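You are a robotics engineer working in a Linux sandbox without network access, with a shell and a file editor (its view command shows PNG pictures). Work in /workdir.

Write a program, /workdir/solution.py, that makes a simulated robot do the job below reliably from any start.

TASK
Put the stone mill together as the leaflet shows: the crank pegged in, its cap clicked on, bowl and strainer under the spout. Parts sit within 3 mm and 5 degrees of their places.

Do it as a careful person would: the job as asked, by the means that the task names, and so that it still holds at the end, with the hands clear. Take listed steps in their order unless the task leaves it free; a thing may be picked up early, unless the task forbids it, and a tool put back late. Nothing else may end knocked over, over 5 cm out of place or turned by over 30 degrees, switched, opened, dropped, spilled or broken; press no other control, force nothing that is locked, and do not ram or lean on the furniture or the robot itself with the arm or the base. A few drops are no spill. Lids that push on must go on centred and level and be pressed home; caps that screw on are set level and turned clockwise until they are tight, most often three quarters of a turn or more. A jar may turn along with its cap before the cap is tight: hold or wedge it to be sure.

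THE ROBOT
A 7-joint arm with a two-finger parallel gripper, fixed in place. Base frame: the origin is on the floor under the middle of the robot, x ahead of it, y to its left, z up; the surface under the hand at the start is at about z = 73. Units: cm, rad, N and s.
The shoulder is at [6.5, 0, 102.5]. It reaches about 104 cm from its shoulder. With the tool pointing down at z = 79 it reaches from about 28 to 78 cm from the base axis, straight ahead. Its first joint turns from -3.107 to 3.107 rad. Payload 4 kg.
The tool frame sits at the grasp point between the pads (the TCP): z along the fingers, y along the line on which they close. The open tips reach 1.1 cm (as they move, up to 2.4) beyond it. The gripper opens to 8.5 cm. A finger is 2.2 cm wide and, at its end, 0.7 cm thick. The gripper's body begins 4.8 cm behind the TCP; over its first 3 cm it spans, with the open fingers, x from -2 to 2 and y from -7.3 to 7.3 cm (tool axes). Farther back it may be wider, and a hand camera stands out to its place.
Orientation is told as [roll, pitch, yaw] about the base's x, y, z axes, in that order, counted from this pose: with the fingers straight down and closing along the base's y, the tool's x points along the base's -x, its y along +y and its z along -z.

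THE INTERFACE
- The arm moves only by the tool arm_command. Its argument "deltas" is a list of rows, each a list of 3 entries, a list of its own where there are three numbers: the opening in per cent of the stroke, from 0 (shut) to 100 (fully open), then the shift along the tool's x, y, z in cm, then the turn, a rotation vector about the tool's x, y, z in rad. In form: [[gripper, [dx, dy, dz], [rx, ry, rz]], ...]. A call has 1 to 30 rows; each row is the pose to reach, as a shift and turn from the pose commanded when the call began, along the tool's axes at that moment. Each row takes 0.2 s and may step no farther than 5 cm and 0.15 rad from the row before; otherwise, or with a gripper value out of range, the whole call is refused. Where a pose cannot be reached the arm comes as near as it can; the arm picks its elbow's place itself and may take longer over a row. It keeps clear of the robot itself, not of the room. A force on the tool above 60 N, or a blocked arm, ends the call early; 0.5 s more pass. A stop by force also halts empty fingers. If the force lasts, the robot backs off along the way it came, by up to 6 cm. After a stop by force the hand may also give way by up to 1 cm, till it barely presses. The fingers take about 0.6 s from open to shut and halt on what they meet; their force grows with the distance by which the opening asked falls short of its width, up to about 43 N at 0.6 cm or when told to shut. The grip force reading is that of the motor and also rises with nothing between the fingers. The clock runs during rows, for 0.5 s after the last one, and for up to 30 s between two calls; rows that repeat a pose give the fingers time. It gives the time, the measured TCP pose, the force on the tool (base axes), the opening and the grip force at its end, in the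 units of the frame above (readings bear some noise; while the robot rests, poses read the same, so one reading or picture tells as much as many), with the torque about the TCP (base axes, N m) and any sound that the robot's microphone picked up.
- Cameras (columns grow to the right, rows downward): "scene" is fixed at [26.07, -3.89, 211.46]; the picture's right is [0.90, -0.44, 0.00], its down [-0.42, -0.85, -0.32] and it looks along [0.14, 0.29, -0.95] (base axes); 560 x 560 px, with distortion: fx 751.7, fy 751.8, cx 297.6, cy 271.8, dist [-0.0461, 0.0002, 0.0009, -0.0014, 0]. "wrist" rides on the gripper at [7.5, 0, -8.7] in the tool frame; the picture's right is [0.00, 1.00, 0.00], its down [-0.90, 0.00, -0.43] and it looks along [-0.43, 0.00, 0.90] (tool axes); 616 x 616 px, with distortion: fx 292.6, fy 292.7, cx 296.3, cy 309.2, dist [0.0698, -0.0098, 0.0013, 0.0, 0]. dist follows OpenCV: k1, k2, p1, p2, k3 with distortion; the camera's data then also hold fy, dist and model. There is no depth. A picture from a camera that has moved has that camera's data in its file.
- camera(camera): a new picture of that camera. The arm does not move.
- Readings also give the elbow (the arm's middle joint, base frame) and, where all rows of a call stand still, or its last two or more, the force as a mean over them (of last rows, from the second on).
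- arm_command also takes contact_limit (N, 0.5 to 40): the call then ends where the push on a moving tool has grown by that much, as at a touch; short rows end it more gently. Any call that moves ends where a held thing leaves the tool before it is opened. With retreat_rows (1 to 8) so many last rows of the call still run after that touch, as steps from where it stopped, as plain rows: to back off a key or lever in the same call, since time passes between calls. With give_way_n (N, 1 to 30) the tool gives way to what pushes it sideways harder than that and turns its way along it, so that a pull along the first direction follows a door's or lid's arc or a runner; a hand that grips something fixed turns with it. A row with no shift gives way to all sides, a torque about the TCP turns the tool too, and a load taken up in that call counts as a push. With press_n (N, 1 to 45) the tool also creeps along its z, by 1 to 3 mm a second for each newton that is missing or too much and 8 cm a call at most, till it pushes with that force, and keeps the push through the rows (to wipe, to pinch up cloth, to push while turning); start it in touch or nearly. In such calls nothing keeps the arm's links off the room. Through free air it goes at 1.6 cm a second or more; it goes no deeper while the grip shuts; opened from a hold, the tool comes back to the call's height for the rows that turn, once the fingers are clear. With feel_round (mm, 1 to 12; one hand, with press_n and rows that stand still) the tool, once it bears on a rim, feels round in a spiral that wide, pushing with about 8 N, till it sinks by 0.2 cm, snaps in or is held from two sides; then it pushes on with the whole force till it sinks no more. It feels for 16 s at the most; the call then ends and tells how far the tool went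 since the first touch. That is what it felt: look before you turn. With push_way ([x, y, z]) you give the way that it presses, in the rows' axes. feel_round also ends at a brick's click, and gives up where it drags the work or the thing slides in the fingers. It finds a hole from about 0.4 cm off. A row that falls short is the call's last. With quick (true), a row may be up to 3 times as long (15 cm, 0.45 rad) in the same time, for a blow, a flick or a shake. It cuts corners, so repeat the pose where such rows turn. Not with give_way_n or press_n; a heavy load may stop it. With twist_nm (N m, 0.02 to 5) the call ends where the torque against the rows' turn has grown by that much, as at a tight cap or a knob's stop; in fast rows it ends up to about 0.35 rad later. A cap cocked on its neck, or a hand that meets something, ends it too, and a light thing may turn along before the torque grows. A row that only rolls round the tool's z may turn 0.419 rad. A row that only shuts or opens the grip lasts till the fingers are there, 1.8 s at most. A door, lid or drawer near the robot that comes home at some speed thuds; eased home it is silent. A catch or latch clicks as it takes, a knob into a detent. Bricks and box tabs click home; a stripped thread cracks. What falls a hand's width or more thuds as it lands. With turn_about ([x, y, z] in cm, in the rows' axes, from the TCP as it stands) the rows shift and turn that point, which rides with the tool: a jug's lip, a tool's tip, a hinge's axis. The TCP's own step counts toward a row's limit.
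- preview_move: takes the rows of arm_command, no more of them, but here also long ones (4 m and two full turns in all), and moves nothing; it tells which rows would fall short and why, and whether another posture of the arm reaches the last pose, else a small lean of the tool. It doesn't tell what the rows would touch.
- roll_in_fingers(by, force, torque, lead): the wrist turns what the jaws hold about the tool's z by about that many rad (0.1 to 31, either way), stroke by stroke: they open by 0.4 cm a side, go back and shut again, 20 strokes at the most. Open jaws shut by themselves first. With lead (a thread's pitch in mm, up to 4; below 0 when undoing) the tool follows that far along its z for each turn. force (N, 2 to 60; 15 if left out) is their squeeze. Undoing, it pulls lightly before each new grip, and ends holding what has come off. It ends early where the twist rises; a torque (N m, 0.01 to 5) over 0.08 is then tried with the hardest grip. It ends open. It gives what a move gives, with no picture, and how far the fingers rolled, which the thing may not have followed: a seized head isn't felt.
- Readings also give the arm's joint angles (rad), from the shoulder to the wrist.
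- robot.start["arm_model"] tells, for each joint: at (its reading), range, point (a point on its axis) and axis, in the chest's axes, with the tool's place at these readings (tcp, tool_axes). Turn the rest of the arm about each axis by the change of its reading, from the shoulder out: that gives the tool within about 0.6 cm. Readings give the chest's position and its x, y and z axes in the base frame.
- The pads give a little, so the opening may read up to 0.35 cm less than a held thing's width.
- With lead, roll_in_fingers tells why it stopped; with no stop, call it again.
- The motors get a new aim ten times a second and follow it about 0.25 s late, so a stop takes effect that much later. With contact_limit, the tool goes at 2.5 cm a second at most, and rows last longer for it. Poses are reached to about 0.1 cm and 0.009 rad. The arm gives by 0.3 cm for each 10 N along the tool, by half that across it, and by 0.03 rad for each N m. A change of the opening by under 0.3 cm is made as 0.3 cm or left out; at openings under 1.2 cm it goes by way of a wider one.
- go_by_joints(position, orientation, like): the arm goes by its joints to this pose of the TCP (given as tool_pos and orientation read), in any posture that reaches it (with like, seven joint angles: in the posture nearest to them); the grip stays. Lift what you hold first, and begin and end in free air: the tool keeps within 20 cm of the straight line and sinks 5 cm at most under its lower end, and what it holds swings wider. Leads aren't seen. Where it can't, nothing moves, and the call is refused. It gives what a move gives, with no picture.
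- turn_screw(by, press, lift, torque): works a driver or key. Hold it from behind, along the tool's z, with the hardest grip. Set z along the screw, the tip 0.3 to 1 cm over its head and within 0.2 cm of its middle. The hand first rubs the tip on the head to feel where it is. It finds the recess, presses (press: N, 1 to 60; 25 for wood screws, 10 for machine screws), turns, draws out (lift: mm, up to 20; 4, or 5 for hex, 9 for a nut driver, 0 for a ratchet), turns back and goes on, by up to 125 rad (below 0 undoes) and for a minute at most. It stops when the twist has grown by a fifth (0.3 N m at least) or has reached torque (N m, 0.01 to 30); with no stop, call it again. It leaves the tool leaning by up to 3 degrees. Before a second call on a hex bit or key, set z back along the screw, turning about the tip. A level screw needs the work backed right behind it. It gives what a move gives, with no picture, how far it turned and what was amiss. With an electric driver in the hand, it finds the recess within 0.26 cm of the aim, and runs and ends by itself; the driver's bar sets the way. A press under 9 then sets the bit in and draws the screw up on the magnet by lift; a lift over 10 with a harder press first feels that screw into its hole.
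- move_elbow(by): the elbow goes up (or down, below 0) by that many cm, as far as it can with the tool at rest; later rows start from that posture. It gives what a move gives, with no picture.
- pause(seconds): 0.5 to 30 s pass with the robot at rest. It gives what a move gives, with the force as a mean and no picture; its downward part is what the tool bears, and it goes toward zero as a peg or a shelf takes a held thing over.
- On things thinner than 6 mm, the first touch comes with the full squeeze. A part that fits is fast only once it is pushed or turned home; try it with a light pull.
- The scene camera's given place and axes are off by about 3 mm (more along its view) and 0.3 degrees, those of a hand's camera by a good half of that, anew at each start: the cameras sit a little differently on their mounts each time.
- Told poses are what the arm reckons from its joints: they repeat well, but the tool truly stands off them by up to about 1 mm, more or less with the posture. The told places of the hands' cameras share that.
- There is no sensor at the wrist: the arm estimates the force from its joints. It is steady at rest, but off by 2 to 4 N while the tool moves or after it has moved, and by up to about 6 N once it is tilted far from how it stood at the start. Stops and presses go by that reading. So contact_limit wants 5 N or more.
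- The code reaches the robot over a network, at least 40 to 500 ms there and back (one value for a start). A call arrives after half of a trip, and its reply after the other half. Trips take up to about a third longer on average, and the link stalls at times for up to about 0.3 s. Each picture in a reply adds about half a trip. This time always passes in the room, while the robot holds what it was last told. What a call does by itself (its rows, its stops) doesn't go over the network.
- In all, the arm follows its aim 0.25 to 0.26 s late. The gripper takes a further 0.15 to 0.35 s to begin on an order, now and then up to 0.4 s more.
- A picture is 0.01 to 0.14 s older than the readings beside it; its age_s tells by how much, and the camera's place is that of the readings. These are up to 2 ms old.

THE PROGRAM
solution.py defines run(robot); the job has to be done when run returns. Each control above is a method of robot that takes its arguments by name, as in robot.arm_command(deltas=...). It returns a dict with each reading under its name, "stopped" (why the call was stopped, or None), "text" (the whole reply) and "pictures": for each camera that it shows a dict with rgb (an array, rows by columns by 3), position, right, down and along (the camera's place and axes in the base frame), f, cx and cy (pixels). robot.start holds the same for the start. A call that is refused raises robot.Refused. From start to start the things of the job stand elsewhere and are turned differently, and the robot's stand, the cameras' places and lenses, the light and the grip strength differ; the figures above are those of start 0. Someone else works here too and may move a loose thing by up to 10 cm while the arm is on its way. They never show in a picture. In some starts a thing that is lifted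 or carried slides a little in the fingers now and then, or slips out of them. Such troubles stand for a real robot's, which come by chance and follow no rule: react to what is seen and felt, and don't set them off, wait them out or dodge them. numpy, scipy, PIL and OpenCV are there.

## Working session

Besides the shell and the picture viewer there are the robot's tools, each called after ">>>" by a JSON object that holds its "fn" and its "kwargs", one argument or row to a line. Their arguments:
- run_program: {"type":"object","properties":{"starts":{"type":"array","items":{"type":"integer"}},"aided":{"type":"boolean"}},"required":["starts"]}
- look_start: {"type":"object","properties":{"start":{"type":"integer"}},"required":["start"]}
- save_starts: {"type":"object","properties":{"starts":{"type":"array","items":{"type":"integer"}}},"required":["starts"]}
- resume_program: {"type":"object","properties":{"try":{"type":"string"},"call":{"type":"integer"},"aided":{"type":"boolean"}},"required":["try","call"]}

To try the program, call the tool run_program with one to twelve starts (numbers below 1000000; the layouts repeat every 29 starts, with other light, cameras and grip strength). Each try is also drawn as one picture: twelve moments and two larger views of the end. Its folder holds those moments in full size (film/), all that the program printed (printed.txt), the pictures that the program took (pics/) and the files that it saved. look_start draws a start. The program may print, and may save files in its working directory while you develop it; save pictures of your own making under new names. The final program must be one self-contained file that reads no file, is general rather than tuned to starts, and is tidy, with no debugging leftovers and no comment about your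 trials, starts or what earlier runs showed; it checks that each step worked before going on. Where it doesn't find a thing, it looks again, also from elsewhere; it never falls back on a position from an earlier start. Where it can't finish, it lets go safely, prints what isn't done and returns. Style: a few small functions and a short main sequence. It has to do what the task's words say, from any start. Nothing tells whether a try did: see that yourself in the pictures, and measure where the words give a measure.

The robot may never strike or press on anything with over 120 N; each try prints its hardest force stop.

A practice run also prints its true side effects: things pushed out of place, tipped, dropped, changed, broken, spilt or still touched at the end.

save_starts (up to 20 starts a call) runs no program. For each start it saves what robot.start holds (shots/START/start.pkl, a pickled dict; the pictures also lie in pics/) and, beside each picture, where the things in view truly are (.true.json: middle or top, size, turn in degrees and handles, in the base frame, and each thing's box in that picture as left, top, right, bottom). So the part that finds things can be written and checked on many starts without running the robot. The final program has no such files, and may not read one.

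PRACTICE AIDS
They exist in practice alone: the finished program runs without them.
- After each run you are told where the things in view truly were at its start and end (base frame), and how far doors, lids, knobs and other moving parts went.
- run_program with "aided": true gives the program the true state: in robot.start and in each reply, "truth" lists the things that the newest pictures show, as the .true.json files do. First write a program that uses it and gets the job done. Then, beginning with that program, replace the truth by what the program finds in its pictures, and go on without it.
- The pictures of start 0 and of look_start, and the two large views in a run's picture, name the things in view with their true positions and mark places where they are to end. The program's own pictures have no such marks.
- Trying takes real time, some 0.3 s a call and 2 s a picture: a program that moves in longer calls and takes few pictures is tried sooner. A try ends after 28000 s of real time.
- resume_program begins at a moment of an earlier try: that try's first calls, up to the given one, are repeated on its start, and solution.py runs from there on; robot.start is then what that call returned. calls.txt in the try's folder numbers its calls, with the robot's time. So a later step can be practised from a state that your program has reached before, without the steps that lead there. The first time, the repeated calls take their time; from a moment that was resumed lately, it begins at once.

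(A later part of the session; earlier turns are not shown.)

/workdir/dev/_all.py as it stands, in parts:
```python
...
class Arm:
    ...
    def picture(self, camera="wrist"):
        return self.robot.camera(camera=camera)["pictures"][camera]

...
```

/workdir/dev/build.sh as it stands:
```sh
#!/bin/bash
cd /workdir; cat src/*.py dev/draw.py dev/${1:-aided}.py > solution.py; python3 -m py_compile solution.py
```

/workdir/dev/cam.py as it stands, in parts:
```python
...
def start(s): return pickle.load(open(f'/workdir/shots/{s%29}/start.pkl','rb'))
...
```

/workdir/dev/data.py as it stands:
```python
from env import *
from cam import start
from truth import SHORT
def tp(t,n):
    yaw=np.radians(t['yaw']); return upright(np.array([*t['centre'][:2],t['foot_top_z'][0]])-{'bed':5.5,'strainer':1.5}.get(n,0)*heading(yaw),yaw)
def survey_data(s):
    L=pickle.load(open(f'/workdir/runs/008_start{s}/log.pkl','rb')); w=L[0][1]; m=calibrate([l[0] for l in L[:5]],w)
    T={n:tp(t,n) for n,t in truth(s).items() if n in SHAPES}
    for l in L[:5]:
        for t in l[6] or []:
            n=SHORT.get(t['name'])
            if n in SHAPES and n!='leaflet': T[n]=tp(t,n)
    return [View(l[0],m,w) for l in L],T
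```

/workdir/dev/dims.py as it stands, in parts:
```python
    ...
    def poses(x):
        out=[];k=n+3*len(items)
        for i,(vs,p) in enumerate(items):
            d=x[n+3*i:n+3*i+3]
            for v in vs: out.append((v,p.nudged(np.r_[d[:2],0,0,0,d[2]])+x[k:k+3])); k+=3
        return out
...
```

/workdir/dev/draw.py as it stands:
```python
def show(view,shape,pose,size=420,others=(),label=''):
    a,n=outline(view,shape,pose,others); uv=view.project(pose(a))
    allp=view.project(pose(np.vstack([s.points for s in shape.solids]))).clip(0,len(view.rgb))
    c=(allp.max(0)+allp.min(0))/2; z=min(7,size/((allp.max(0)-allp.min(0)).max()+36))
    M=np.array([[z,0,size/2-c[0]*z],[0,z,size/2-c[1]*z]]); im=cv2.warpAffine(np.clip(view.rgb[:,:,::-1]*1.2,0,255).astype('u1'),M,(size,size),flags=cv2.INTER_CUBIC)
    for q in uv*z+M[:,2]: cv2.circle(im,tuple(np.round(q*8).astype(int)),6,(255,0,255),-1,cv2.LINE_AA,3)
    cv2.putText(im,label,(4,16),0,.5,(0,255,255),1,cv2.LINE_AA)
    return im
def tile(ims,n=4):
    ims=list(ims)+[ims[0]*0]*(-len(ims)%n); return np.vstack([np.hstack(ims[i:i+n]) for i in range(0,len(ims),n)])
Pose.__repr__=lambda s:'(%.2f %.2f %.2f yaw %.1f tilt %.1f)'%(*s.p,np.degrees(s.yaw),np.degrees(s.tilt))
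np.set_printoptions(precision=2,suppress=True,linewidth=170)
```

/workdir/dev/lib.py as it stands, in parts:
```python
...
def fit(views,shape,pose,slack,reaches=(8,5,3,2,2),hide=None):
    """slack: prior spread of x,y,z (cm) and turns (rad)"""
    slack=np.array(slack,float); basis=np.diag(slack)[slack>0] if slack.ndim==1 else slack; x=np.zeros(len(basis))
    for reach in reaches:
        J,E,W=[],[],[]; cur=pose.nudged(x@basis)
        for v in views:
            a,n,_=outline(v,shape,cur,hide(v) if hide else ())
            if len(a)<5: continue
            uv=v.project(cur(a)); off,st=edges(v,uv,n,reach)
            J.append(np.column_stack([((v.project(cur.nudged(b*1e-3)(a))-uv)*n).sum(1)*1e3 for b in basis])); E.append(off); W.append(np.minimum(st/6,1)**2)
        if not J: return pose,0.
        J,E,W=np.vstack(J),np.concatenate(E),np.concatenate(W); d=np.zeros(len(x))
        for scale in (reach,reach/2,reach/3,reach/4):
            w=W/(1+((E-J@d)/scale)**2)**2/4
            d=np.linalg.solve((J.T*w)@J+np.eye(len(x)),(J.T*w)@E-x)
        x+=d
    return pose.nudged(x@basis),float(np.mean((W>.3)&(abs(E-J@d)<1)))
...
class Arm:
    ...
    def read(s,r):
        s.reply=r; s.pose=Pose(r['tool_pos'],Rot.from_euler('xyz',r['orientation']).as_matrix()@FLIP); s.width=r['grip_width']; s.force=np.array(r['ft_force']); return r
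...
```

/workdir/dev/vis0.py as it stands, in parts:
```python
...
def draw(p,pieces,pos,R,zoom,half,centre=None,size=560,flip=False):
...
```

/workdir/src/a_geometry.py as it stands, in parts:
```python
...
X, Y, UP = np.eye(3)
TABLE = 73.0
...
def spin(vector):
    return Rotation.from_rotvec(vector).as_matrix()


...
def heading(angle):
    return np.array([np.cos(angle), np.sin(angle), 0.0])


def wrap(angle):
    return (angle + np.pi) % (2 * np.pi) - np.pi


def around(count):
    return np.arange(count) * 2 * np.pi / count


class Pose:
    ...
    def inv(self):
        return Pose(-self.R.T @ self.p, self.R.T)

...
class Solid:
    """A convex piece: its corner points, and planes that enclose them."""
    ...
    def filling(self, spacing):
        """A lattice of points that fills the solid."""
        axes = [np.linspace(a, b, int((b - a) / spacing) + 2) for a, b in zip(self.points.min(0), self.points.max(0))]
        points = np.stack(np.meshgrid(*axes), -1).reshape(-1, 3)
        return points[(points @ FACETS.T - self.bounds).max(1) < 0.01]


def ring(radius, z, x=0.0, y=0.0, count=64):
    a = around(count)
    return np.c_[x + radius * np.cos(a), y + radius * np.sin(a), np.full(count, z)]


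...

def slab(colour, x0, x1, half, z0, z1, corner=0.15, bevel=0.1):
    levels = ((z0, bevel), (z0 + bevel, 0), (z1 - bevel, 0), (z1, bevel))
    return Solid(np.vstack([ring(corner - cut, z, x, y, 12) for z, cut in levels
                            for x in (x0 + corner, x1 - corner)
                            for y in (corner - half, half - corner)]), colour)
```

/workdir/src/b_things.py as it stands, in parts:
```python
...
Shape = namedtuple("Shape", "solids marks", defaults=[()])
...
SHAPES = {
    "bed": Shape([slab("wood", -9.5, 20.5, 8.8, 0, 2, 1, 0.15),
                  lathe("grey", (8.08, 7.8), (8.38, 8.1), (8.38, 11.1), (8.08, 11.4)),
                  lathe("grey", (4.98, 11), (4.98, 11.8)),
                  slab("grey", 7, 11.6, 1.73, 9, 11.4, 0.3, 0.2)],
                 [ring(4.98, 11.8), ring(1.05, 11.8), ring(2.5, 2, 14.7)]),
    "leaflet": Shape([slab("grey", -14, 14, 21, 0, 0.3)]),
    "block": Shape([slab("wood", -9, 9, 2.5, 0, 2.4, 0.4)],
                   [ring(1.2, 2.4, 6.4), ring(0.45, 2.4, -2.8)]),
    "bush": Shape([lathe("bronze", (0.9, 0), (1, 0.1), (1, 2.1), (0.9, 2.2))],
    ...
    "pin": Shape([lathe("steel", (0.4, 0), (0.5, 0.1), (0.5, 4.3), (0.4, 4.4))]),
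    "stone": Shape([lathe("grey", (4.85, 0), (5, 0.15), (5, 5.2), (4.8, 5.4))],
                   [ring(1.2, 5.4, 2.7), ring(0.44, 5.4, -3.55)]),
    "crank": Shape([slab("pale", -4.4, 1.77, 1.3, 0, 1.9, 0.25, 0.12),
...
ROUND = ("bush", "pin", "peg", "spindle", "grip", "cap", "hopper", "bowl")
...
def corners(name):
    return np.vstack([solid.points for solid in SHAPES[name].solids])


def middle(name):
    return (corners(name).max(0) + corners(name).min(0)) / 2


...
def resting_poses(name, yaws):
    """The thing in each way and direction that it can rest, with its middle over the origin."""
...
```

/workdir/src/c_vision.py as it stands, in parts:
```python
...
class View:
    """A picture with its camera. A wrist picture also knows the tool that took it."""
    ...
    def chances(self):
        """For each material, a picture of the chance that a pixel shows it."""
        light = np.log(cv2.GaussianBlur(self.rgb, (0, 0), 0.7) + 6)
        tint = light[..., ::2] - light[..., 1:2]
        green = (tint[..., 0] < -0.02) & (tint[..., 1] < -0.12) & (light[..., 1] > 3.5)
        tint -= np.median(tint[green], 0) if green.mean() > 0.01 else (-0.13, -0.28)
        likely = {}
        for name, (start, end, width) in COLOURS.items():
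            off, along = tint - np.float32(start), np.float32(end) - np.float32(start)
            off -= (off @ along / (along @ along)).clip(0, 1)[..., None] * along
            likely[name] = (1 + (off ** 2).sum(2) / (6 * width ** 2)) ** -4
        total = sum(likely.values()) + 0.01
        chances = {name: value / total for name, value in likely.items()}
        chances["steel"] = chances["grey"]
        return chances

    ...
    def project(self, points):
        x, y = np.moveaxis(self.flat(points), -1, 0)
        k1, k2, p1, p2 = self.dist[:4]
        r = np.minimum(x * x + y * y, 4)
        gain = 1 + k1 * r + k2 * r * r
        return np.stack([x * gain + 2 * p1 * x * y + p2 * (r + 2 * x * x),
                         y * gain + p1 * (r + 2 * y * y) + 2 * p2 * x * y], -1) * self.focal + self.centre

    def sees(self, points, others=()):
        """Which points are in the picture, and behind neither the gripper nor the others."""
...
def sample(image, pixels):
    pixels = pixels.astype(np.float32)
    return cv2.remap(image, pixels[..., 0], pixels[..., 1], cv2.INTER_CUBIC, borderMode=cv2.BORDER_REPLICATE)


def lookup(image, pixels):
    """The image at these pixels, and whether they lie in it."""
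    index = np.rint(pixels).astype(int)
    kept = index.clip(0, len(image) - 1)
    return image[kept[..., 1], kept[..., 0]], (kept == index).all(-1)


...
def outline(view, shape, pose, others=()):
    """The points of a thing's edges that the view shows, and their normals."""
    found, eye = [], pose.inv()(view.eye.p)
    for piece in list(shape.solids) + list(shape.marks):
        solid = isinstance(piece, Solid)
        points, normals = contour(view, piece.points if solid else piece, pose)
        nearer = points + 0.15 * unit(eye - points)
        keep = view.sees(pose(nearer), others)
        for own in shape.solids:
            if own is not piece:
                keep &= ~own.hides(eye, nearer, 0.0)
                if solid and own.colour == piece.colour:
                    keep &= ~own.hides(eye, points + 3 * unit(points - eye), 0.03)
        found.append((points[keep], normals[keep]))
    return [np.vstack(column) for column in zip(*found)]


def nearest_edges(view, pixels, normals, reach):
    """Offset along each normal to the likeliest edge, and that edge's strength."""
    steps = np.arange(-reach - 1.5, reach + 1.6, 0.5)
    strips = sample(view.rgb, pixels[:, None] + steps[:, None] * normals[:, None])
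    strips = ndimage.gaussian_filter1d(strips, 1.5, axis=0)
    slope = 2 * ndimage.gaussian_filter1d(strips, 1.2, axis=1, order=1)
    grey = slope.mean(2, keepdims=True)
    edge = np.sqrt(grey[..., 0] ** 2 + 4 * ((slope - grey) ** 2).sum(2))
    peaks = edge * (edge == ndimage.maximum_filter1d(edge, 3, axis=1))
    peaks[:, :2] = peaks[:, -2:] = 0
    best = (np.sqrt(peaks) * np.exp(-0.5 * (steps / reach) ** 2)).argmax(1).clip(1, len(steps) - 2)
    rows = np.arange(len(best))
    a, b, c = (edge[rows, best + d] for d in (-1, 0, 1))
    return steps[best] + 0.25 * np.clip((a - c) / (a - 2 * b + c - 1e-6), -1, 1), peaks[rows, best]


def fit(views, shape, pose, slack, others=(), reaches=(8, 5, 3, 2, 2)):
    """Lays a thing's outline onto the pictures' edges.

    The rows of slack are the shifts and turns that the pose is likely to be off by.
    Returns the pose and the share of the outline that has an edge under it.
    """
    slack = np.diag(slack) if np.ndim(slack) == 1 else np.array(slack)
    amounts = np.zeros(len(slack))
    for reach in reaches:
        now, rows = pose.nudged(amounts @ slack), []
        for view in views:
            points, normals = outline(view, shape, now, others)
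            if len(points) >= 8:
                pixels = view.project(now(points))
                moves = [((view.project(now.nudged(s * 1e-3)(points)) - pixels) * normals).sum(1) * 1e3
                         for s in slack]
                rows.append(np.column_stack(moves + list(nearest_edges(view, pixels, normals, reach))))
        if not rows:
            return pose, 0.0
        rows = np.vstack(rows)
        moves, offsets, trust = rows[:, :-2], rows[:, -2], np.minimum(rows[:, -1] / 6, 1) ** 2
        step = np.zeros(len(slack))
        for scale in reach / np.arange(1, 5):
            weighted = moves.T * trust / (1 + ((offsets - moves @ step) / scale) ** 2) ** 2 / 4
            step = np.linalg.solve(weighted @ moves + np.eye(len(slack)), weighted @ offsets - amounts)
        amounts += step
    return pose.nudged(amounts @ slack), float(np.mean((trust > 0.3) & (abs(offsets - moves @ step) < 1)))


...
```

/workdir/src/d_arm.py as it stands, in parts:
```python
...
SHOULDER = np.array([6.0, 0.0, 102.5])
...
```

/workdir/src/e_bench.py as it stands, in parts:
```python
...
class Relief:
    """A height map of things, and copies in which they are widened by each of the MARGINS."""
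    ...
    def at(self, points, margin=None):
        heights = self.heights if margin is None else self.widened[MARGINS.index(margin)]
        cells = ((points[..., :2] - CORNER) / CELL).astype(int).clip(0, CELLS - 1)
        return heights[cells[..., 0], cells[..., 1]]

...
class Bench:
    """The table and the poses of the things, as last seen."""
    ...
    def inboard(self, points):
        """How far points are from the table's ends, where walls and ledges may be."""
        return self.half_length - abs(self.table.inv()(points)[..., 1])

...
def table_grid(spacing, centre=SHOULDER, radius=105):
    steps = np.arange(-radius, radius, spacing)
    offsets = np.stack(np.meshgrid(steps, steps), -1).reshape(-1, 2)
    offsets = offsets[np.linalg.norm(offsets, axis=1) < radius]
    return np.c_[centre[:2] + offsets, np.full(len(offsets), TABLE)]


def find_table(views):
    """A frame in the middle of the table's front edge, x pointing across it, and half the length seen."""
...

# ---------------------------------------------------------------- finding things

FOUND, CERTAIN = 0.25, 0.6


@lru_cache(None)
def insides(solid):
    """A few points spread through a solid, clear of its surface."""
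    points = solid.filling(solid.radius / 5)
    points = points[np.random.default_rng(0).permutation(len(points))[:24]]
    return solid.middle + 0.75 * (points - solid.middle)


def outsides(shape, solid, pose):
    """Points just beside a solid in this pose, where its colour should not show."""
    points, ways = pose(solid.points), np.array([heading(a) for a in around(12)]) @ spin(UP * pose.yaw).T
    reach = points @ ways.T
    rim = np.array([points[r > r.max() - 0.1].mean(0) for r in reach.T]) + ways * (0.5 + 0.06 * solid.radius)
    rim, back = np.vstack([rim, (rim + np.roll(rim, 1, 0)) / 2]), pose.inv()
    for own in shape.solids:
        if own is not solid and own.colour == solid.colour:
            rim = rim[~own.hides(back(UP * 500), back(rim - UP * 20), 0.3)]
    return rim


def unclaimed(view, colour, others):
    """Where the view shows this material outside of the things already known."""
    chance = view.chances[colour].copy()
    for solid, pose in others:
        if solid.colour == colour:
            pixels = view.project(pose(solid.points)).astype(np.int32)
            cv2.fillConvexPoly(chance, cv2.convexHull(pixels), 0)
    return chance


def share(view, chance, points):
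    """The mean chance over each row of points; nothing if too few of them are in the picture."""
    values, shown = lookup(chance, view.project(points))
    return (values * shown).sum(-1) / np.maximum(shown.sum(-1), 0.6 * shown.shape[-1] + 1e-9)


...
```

View /workdir/pics/a.png

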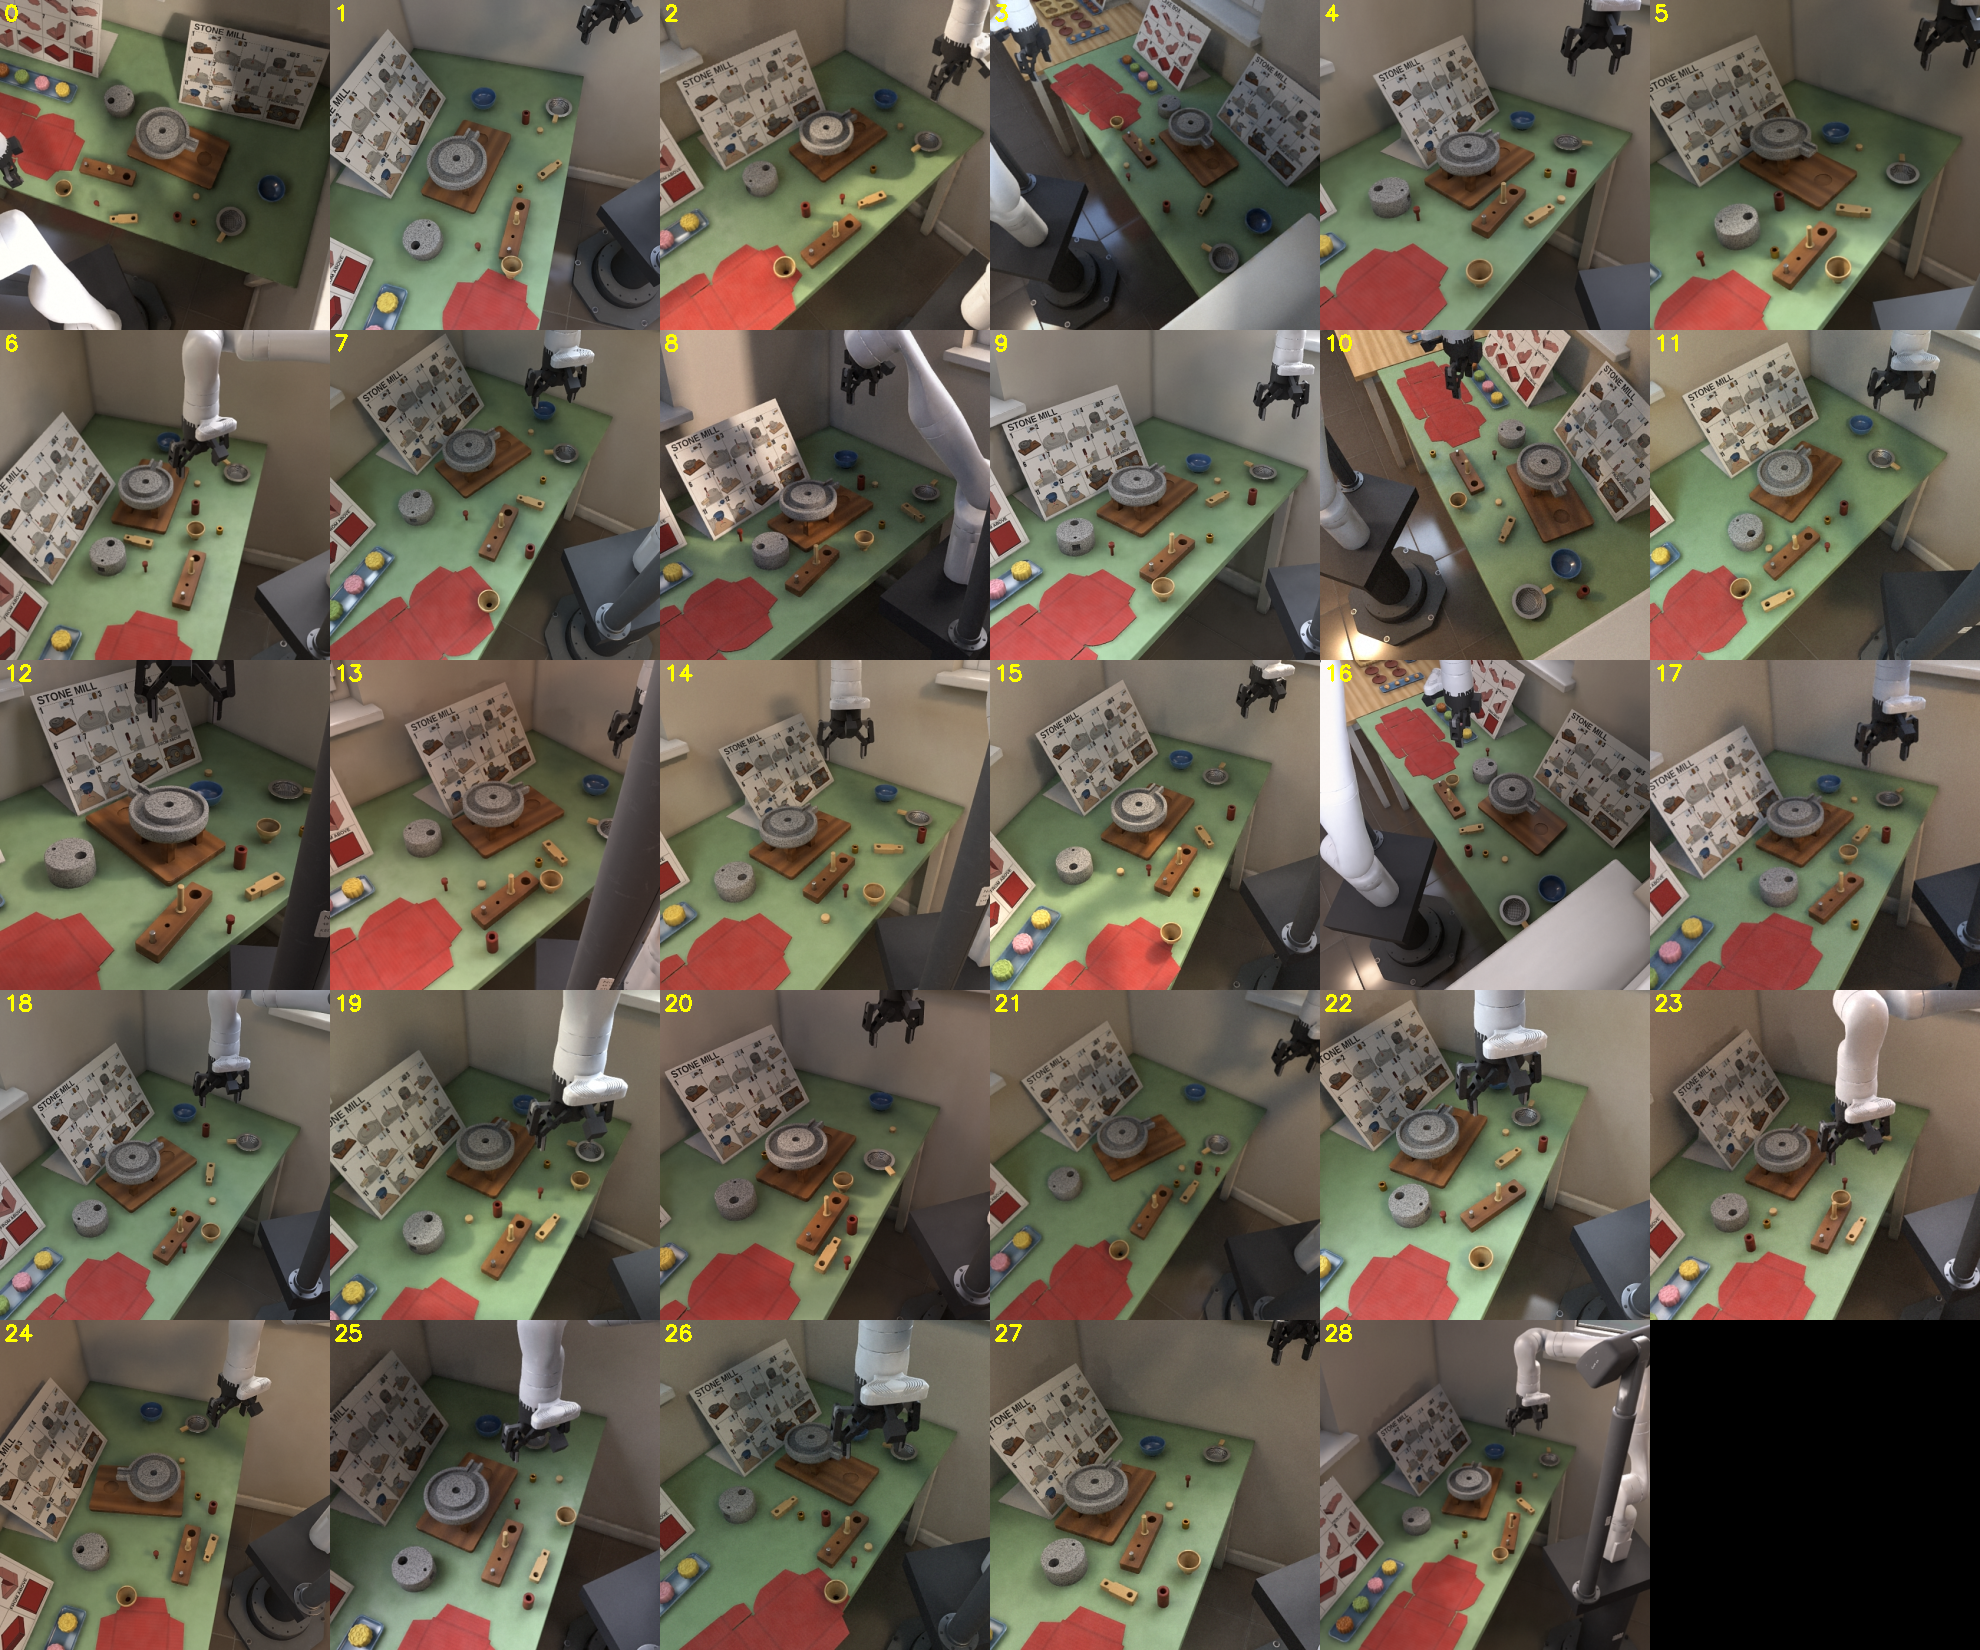

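View /workdir/pics/b.png

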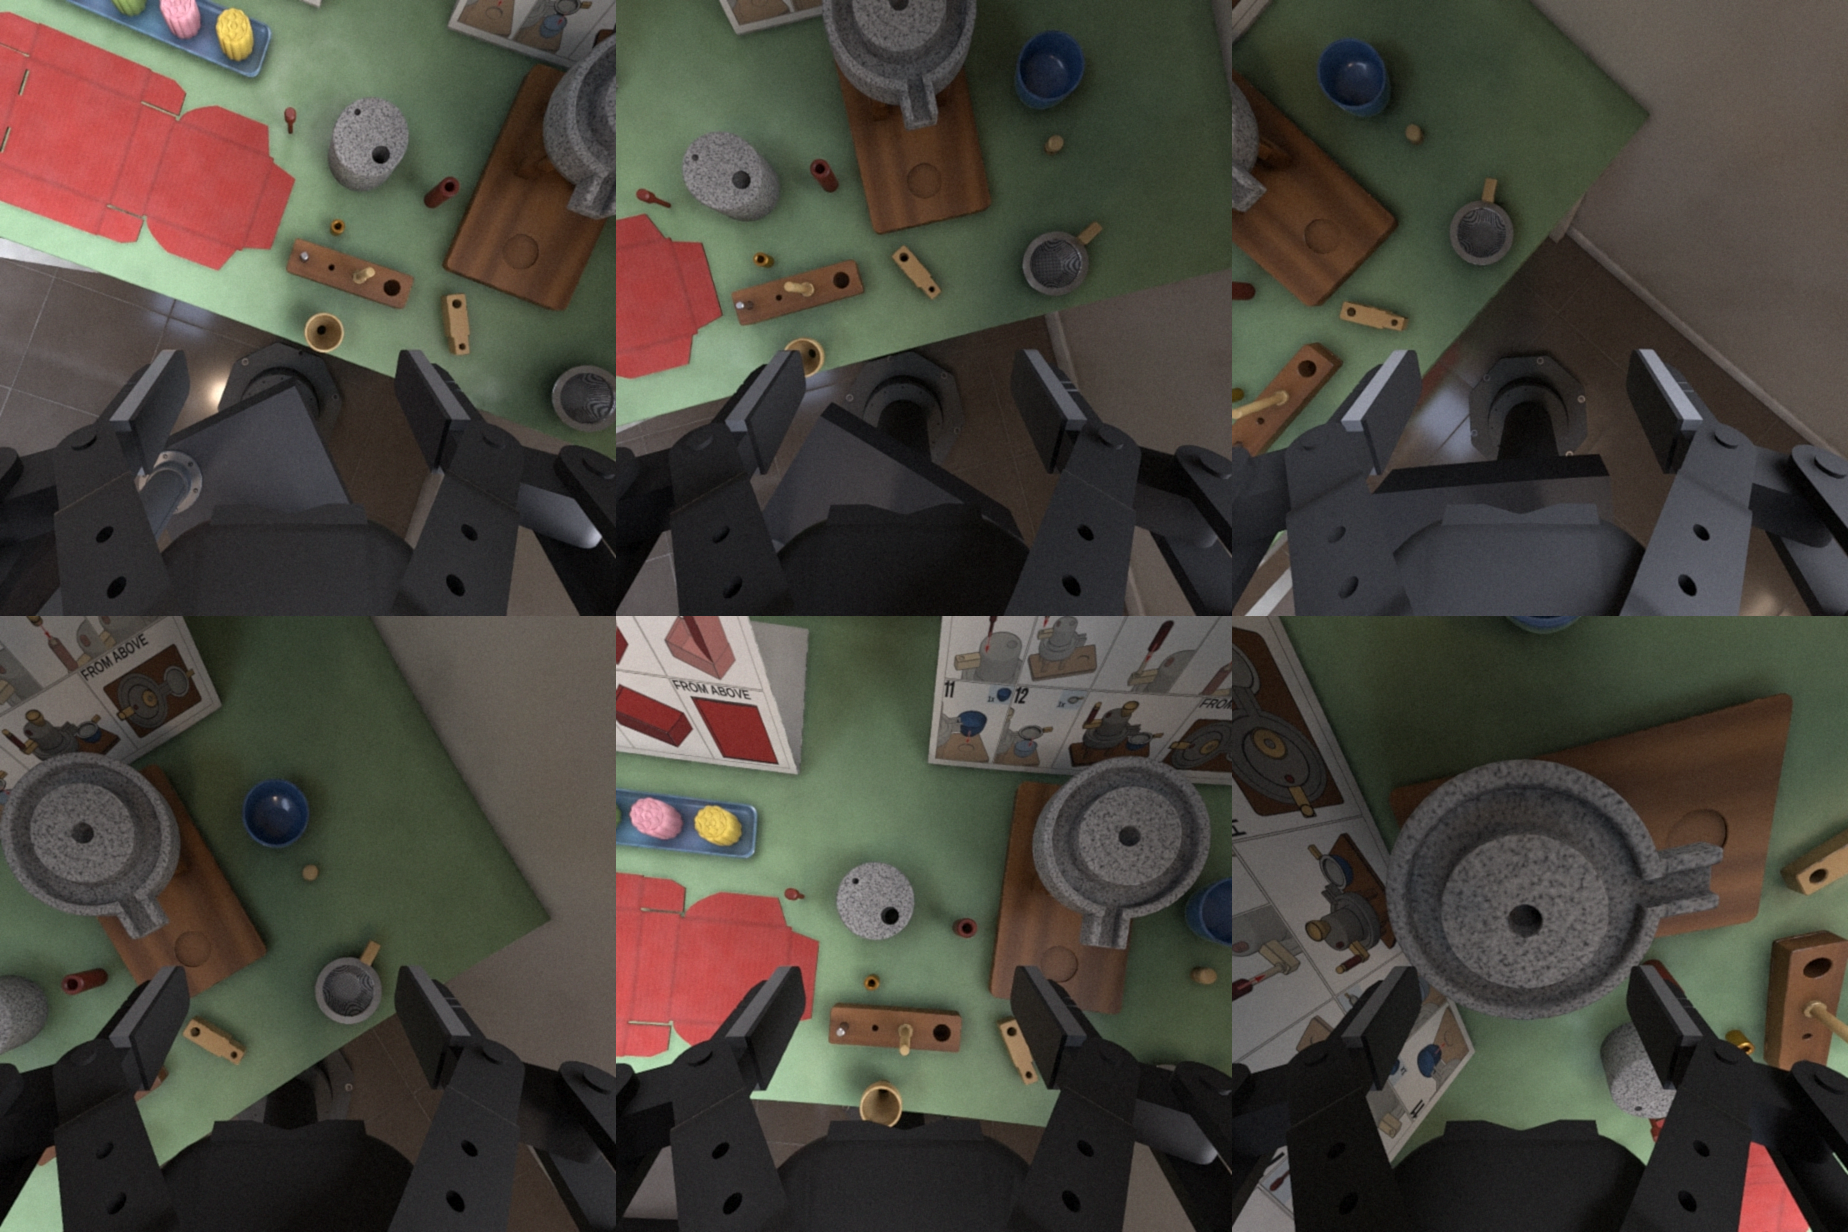

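```bash
cd /workdir && python3 - <<'E'
import re
p='src/a_geometry.py'; s=open(p).read()
s=s.replace('''def slab(colour''','''def pit(radius, z, x):
    """The dark mouth of a hole."""
    return Solid(np.vstack([ring(radius, z + 0.03, x), ring(radius, z + 0.04, x)]), "dark")


def slab(colour''')
open(p,'w').write(s)
p='src/b_things.py'; s=open(p).read()
s=s.replace('''Shape([slab("wood", -9, 9, 2.5, 0, 2.4, 0.4)],
                   [ring(1.2, 2.4, 6.4), ring(0.45, 2.4, -2.8)])''','''Shape([slab("wood", -9, 9, 2.5, 0, 2.4, 0.4), pit(1.2, 2.4, 6.4)], [ring(0.45, 2.4, -2.8)])''')
s=s.replace('''(4.8, 5.4))],
                   [ring(1.2, 5.4, 2.7), ring(0.44, 5.4, -3.55)])''','''(4.8, 5.4)), pit(1.2, 5.4, 2.7)],
                   [ring(0.44, 5.4, -3.55)])''')
open(p,'w').write(s)
p='src/c_vision.py'; s=open(p).read()
s=s.replace('''        chances["steel"] = chances["grey"]
''','''        bright = light.mean(2)
        darker = cv2.resize(cv2.medianBlur((bright[::4, ::4] * 40).astype(np.uint8), 25), bright.shape) / 40 - bright
        chances["dark"] = np.float32((darker - 0.3) / 0.4).clip(0, 1)
        sheet = cv2.medianBlur((chances["red"] * 255).astype(np.uint8), 61) / 255
        chances["red"] *= np.float32(1 - sheet * (1 - (darker - 0.1) / 0.25).clip(0, 1))
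        chances["steel"] = chances["grey"]
''')
s=s.replace('''def nearest_edges(view, pixels, normals, reach):
    """Offset along each normal to the likeliest edge, and that edge's strength."""
    steps = np.arange(-reach - 1.5, reach + 1.6, 0.5)
    strips = sample(view.rgb, pixels[:, None] + steps[:, None] * normals[:, None])
    strips = ndimage.gaussian_filter1d(strips, 1.5, axis=0)
''','''def nearest_edges(view, pixels, normals, colours, reach):
    """Offset along each normal to the likeliest edge, best one where the colour ends, and that edge's strength."""
    steps = np.arange(-reach - 1.5, reach + 1.6, 0.5)
    lines = pixels[:, None] + steps[:, None] * normals[:, None]
    strips = ndimage.gaussian_filter1d(sample(view.rgb, lines), 1.5, axis=0)
    own = np.zeros(lines.shape[:2])
    for colour in set(colours) - {None}:
        own[colours == colour] = sample(view.chances[colour], lines[colours == colour])
    ending = -7.5 * ndimage.gaussian_filter1d(own, 3, axis=1, order=1, mode="nearest")
''')
s=s.replace('''    best = (np.sqrt(peaks) * np.exp(-0.5 * (steps / reach) ** 2)).argmax(1).clip(1, len(steps) - 2)''',
'''    appeal = np.sqrt(peaks) * (1 + 2 * ending.clip(-0.25, 1)) * np.exp(-0.5 * (steps / reach) ** 2)
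    best = appeal.argmax(1).clip(1, len(steps) - 2)''')
s=s.replace('''    """The points of a thing's edges that the view shows, and their normals."""''','''    """The points of a thing's edges that the view shows, their normals and the colour within them."""''')
s=s.replace('''        found.append((points[keep], normals[keep]))
    return [np.vstack(column) for column in zip(*found)]''','''        found.append((points[keep], normals[keep], np.full(keep.sum(), piece.colour if solid else None, object)))
    return [np.concatenate(column) for column in zip(*found)]''')
s=s.replace("points, normals = outline(view, shape, now, others)","points, normals, colours = outline(view, shape, now, others)")
s=s.replace("nearest_edges(view, pixels, normals, reach))))","nearest_edges(view, pixels, normals, colours, reach))))")
open(p,'w').write(s)
p='dev/draw.py'; s=open(p).read(); s=s.replace("a,n=outline","a,n,_=outline"); open(p,'w').write(s)

p='src/e_bench.py'; s=open(p).read()
i=s.index('# ---------------------------------------------------------------- finding things')
s=s[:i]+'''# ---------------------------------------------------------------- finding things

FOUND, CERTAIN = 0.3, 0.6
SAMPLES = 24


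@lru_cache(None)
def insides(solid):
    """Points spread through a solid, clear of its surface."""
    points = solid.filling(solid.radius / 6)
    chosen = [solid.middle]
    while len(chosen) < SAMPLES:
        chosen.append(points[KDTree(chosen).query(points)[0].argmax()])
    return solid.middle + 0.72 * (np.array(chosen) - solid.middle)


def outsides(solid, pose):
    """Points just beside a solid in this pose, where its colour should not show."""
    points, ways = pose(solid.points), np.array([heading(a) for a in around(12)]) @ spin(UP * pose.yaw).T
    rim = np.array([points[r > r.max() - 0.1].mean(0) for r in ways @ points.T]) + ways * (0.5 + 0.06 * solid.radius)
    return np.vstack([rim, (rim + np.roll(rim, 1, 0)) / 2])[np.argsort(np.arange(SAMPLES) % 3, kind="stable")]


def unclaimed(view, colour, others):
    """Where the view shows this material outside of the things already known."""
    chance = view.chances[colour].copy()
    for solid, pose in others:
        if solid.colour == colour:
            pixels = view.project(pose(solid.points)).astype(np.int32)
            cv2.fillConvexPoly(chance, cv2.convexHull(pixels), 0)
    return chance


def share(view, chance, points):
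    """The mean chance over each row of points; less if few of them are in the picture."""
    values, shown = lookup(chance, view.project(points))
    return (values * shown).sum(-1) / np.maximum(shown.sum(-1), 0.6 * shown.shape[-1])


def guesses(views, name, rests, spots, others):
    """The poses in which a thing's colours agree best with the pictures, each with the views that show it best."""
    solids = SHAPES[name].solids
    maps = [{solid.colour: unclaimed(view, solid.colour, others) for solid in solids} for view in views]
    probes = [(solid.colour, np.array([rest(insides(solid)) for rest in rests]),
               np.array([outsides(solid, rest) for rest in rests])) for solid in solids]

    def contrast(turns, spots, count):
        return np.array([sum(share(view, chance[colour], spots[:, None] + inner[turns, :count])
                             - share(view, chance[colour], spots[:, None] + outer[turns, :count])
                             for colour, inner, outer in probes) for view, chance in zip(views, maps)])

    def agreed(scores):
        return np.sort(scores, 0)[-2:].mean(0)

    hearts = spots[:, None] + rests[0](middle(name) + 0.3 * (insides(solids[0])[:5] - solids[0].middle))
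    spots = spots[agreed([share(view, sum(chance.values()), hearts) for view, chance in zip(views, maps)]) > 0.2]
    turns, spots = np.repeat(np.arange(len(rests)), len(spots)), np.tile(spots, (len(rests), 1))
    for count, keep in ((4, 2000), (SAMPLES, 200)):
        scores = contrast(turns, spots, count)
        best = np.argsort(-agreed(scores))[:keep]
        turns, spots, scores = turns[best], spots[best], scores[:, best]
    kept = []
    for turn, spot, score in zip(turns, spots, scores.T):
        if len(kept) < 4 and all(apart(name, rests[turn] + spot, other) > 2 + solids[0].radius / 4 for other, _ in kept):
            kept.append((rests[turn] + spot, [views[v] for v in np.argsort(-score)[:3]]))
    return kept


def apart(name, a, b):
    """How far two poses of a thing differ at its ends."""
    ends = corners(name)[::7] * (UP if name in ROUND else 1)
    return np.linalg.norm(a(ends) - b(ends), axis=1).max()


def colour_match(views, name, pose, others):
    """How well a thing's colours fill its outline and end there, from 0 to 1."""
    shape, within, beyond = SHAPES[name], {}, []
    known = others + [(solid, pose) for solid in shape.solids]
    for view in views:
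        points, normals, colours = outline(view, shape, pose, others)
        for colour in {solid.colour for solid in shape.solids}:
            inner = pose(np.vstack([insides(solid) for solid in shape.solids if solid.colour == colour]))
            inner = inner[view.sees(inner, others + [(s, pose) for s in shape.solids if s.colour != colour])]
            within.setdefault(colour, []).extend(lookup(view.chances[colour], view.project(inner))[0])
            outer = (view.project(pose(points)) + 3 * normals)[colours == colour]
            beyond.extend(lookup(unclaimed(view, colour, known), outer)[0])
    shares = [np.mean(values) for values in within.values() if len(values) > 3]
    return float(np.clip(1.3 * np.mean(shares) - np.mean(beyond), 0, 1)) if shares and beyond else 0.0


def loose_slack(name, pose, shift, lift, tilt, yaw):
    """Slack for a thing that rests somewhere: it may be off, tilted or turned about its middle."""
    arm = pose.p - pose(middle(name))
    return ([np.r_[move, 0, 0, 0] for move in (shift * X, shift * Y, lift * UP)]
            + [np.r_[np.cross(turn, arm), turn] for turn in (tilt * X, tilt * Y, yaw * UP)])


def judge(views, name, pose, others, slack, reaches=(8, 5, 3, 2, 2)):
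    """Fits a thing near this pose. Returns the pose and how well edges and colour agree, from 0 to 1."""
    pose, support = fit(views, SHAPES[name], pose, slack, others, reaches)
    judge.last = (support, colour_match(views, name, pose, others))
    return pose, support * colour_match(views, name, pose, others)


def detect(bench, views, name, near=SHOULDER, radius=105):
    """The likeliest pose of a thing in these views, and its score."""
    others, size = bench.solids(without=name), np.ptp(corners(name), axis=0)
    spacing = np.clip(np.sort(size)[1] / 6, 0.3, 2)
    spots = table_grid(spacing, near, radius)
    spots = spots[(bench.inboard(spots) > 0) & (bench.table.inv()(spots)[:, 0] > 0)]
    spots[:, 2] = Relief(others).at(spots)
    spots = spots[spots[:, 2] < TABLE + (19 if size.max() < 9 else 0.1)]
    best = (None, 0.0)
    for rests in resting_poses(name, 36 if size.max() > 12.5 else 16):
        for pose, shown in guesses(views, name, rests, spots, others):
            slack = loose_slack(name, pose, spacing, 0.15, 0.1 / size.max(), 0.15)
            best = max(best, judge(shown, name, pose, others, slack, (4 + 4 * spacing, 3 + 2 * spacing, 4, 2, 2))+(judge.last,),
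                       key=lambda found: found[1])
        if best[1] > CERTAIN:
            break
    return best


'''
open(p,'w').write(s)
E
cat > dev/t8.py <<'E'
from data import *
ims=[]
names=os.environ.get('N','bed,leaflet,other leaflet,block,strainer,stone,bowl,hopper,crank,grip,bush,cap,peg').split(',')
for s in map(int,sys.argv[1:]):
    V,T=survey_data(s); V=V[:5]; S=View(start(s)['pictures']['scene']); b=Bench(); t0=time.time()
    b.table,b.half_length=find_table(V[:3]); print(s,'table',b.table,'%.1f'%b.half_length)
    for n in names:
        t0=time.time(); r=detect(b,V+[S]*('leaf' in n),n); p,sc=r[:2]
        if p is not None:
            b.poses[n]=p; v=S if 'leaf' in n else min(V,key=lambda v:np.linalg.norm(v.project(p.p)-[300,220])); ims.append(show(v,SHAPES[n],p,140,b.solids(n),n))
        else: ims.append(np.zeros((140,140,3),'u1'))
        print('  %-9s %.2f %.1fs'%(n[:9],sc,time.time()-t0),np.round(r[2:],2),*((p.p-T[n].p,round(np.degrees(wrap(p.yaw-T[n].yaw)))*(n not in ROUND),'tilt %.0f'%np.degrees(p.tilt)) if n in T and p else (p,)))
cv2.imwrite('pics/a.png',tile(ims,len(names)))
E
python3 dev/t8.py 29 34
```

```text
29 table (19.52 27.05 73.00 yaw 45.5 tilt 0.0) 59.7
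  bed       0.17 3.7s [[0.21 0.79]] [-1.97 -7.11 -0.07] 47 tilt 0
  leaflet   0.21 1.1s [[0.25 0.84]] (50.71 48.61 84.91 yaw -71.3 tilt 59.0)
  other lea 0.17 1.0s [[0.21 0.79]] (75.50 46.50 84.96 yaw 40.5 tilt 59.0)
  block     0.94 1.9s [[0.94 1.  ]] [-0.01 -0.07 -0.01] 1 tilt 0
  strainer  0.92 1.7s [[0.92 1.  ]] [ 0.01  0.06 -0.06] 0 tilt 0
  stone     0.91 1.4s [[0.91 1.  ]] [-0.15 -0.02 -0.  ] 1 tilt 0
  bowl      0.79 0.6s [[0.79 1.  ]] [ 0.01 -0.01 -0.06] 0 tilt 0
  hopper    0.99 1.1s [[0.99 1.  ]] [-0.07 -0.17 -0.01] 0 tilt 0
  crank     0.93 1.7s [[0.93 1.  ]] [-0.   -0.15 -0.02] 0 tilt 0
  grip      0.87 1.2s [[0.87 1.  ]] [ 0.01 -0.02  0.04] 0 tilt 0
  bush      0.93 1.4s [[0.93 1.  ]] [-0.   -0.06 -0.02] 0 tilt 0
  cap       0.84 1.1s [[0.84 1.  ]] [-0.04 -0.03 -0.04] 0 tilt 0
  peg       1.00 1.4s [[1. 1.]] [ 0.04 -0.1   0.02] 0 tilt 0
34 table (25.51 21.12 73.00 yaw 44.5 tilt 0.0) 61.0
  bed       0.19 3.5s [[0.22 0.89]] [-3.28  2.13 -0.02] 22 tilt 0
  leaflet   0.18 1.0s [[0.31 0.59]] (74.61 48.42 84.87 yaw 47.0 tilt 59.0)
  other lea 0.07 0.8s [[0.17 0.43]] (39.97 9.10 84.96 yaw 81.2 tilt 59.0)
  block     0.96 1.7s [[0.96 1.  ]] [0.05 0.17 0.04] 0 tilt 0
  strainer  0.35 4.6s [[0.38 0.92]] [17.94 32.54  0.61] 38 tilt 20
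  stone     0.94 1.3s [[0.94 1.  ]] [0.12 0.06 0.  ] 0 tilt 0
  bowl      0.90 0.5s [[0.9 1. ]] [ 0.04  0.01 -0.01] 0 tilt 0
  hopper    0.71 2.3s [[0.71 1.  ]] [0.71 1.67 0.51] 0 tilt 25
  crank     0.87 2.0s [[0.87 1.  ]] [ 0.15  0.07 -0.01] 0 tilt 0
  grip      0.89 1.3s [[0.89 1.  ]] [0.15 0.15 0.05] 0 tilt 0
  bush      0.83 1.4s [[0.83 1.  ]] [0.16 0.15 0.01] 0 tilt 0
  cap       0.99 1.2s [[0.99 1.  ]] [ 0.14  0.   -0.02] 0 tilt 0
  peg       1.00 1.6s [[1. 1.]] [0.14 0.17 0.01] 0 tilt 0
```

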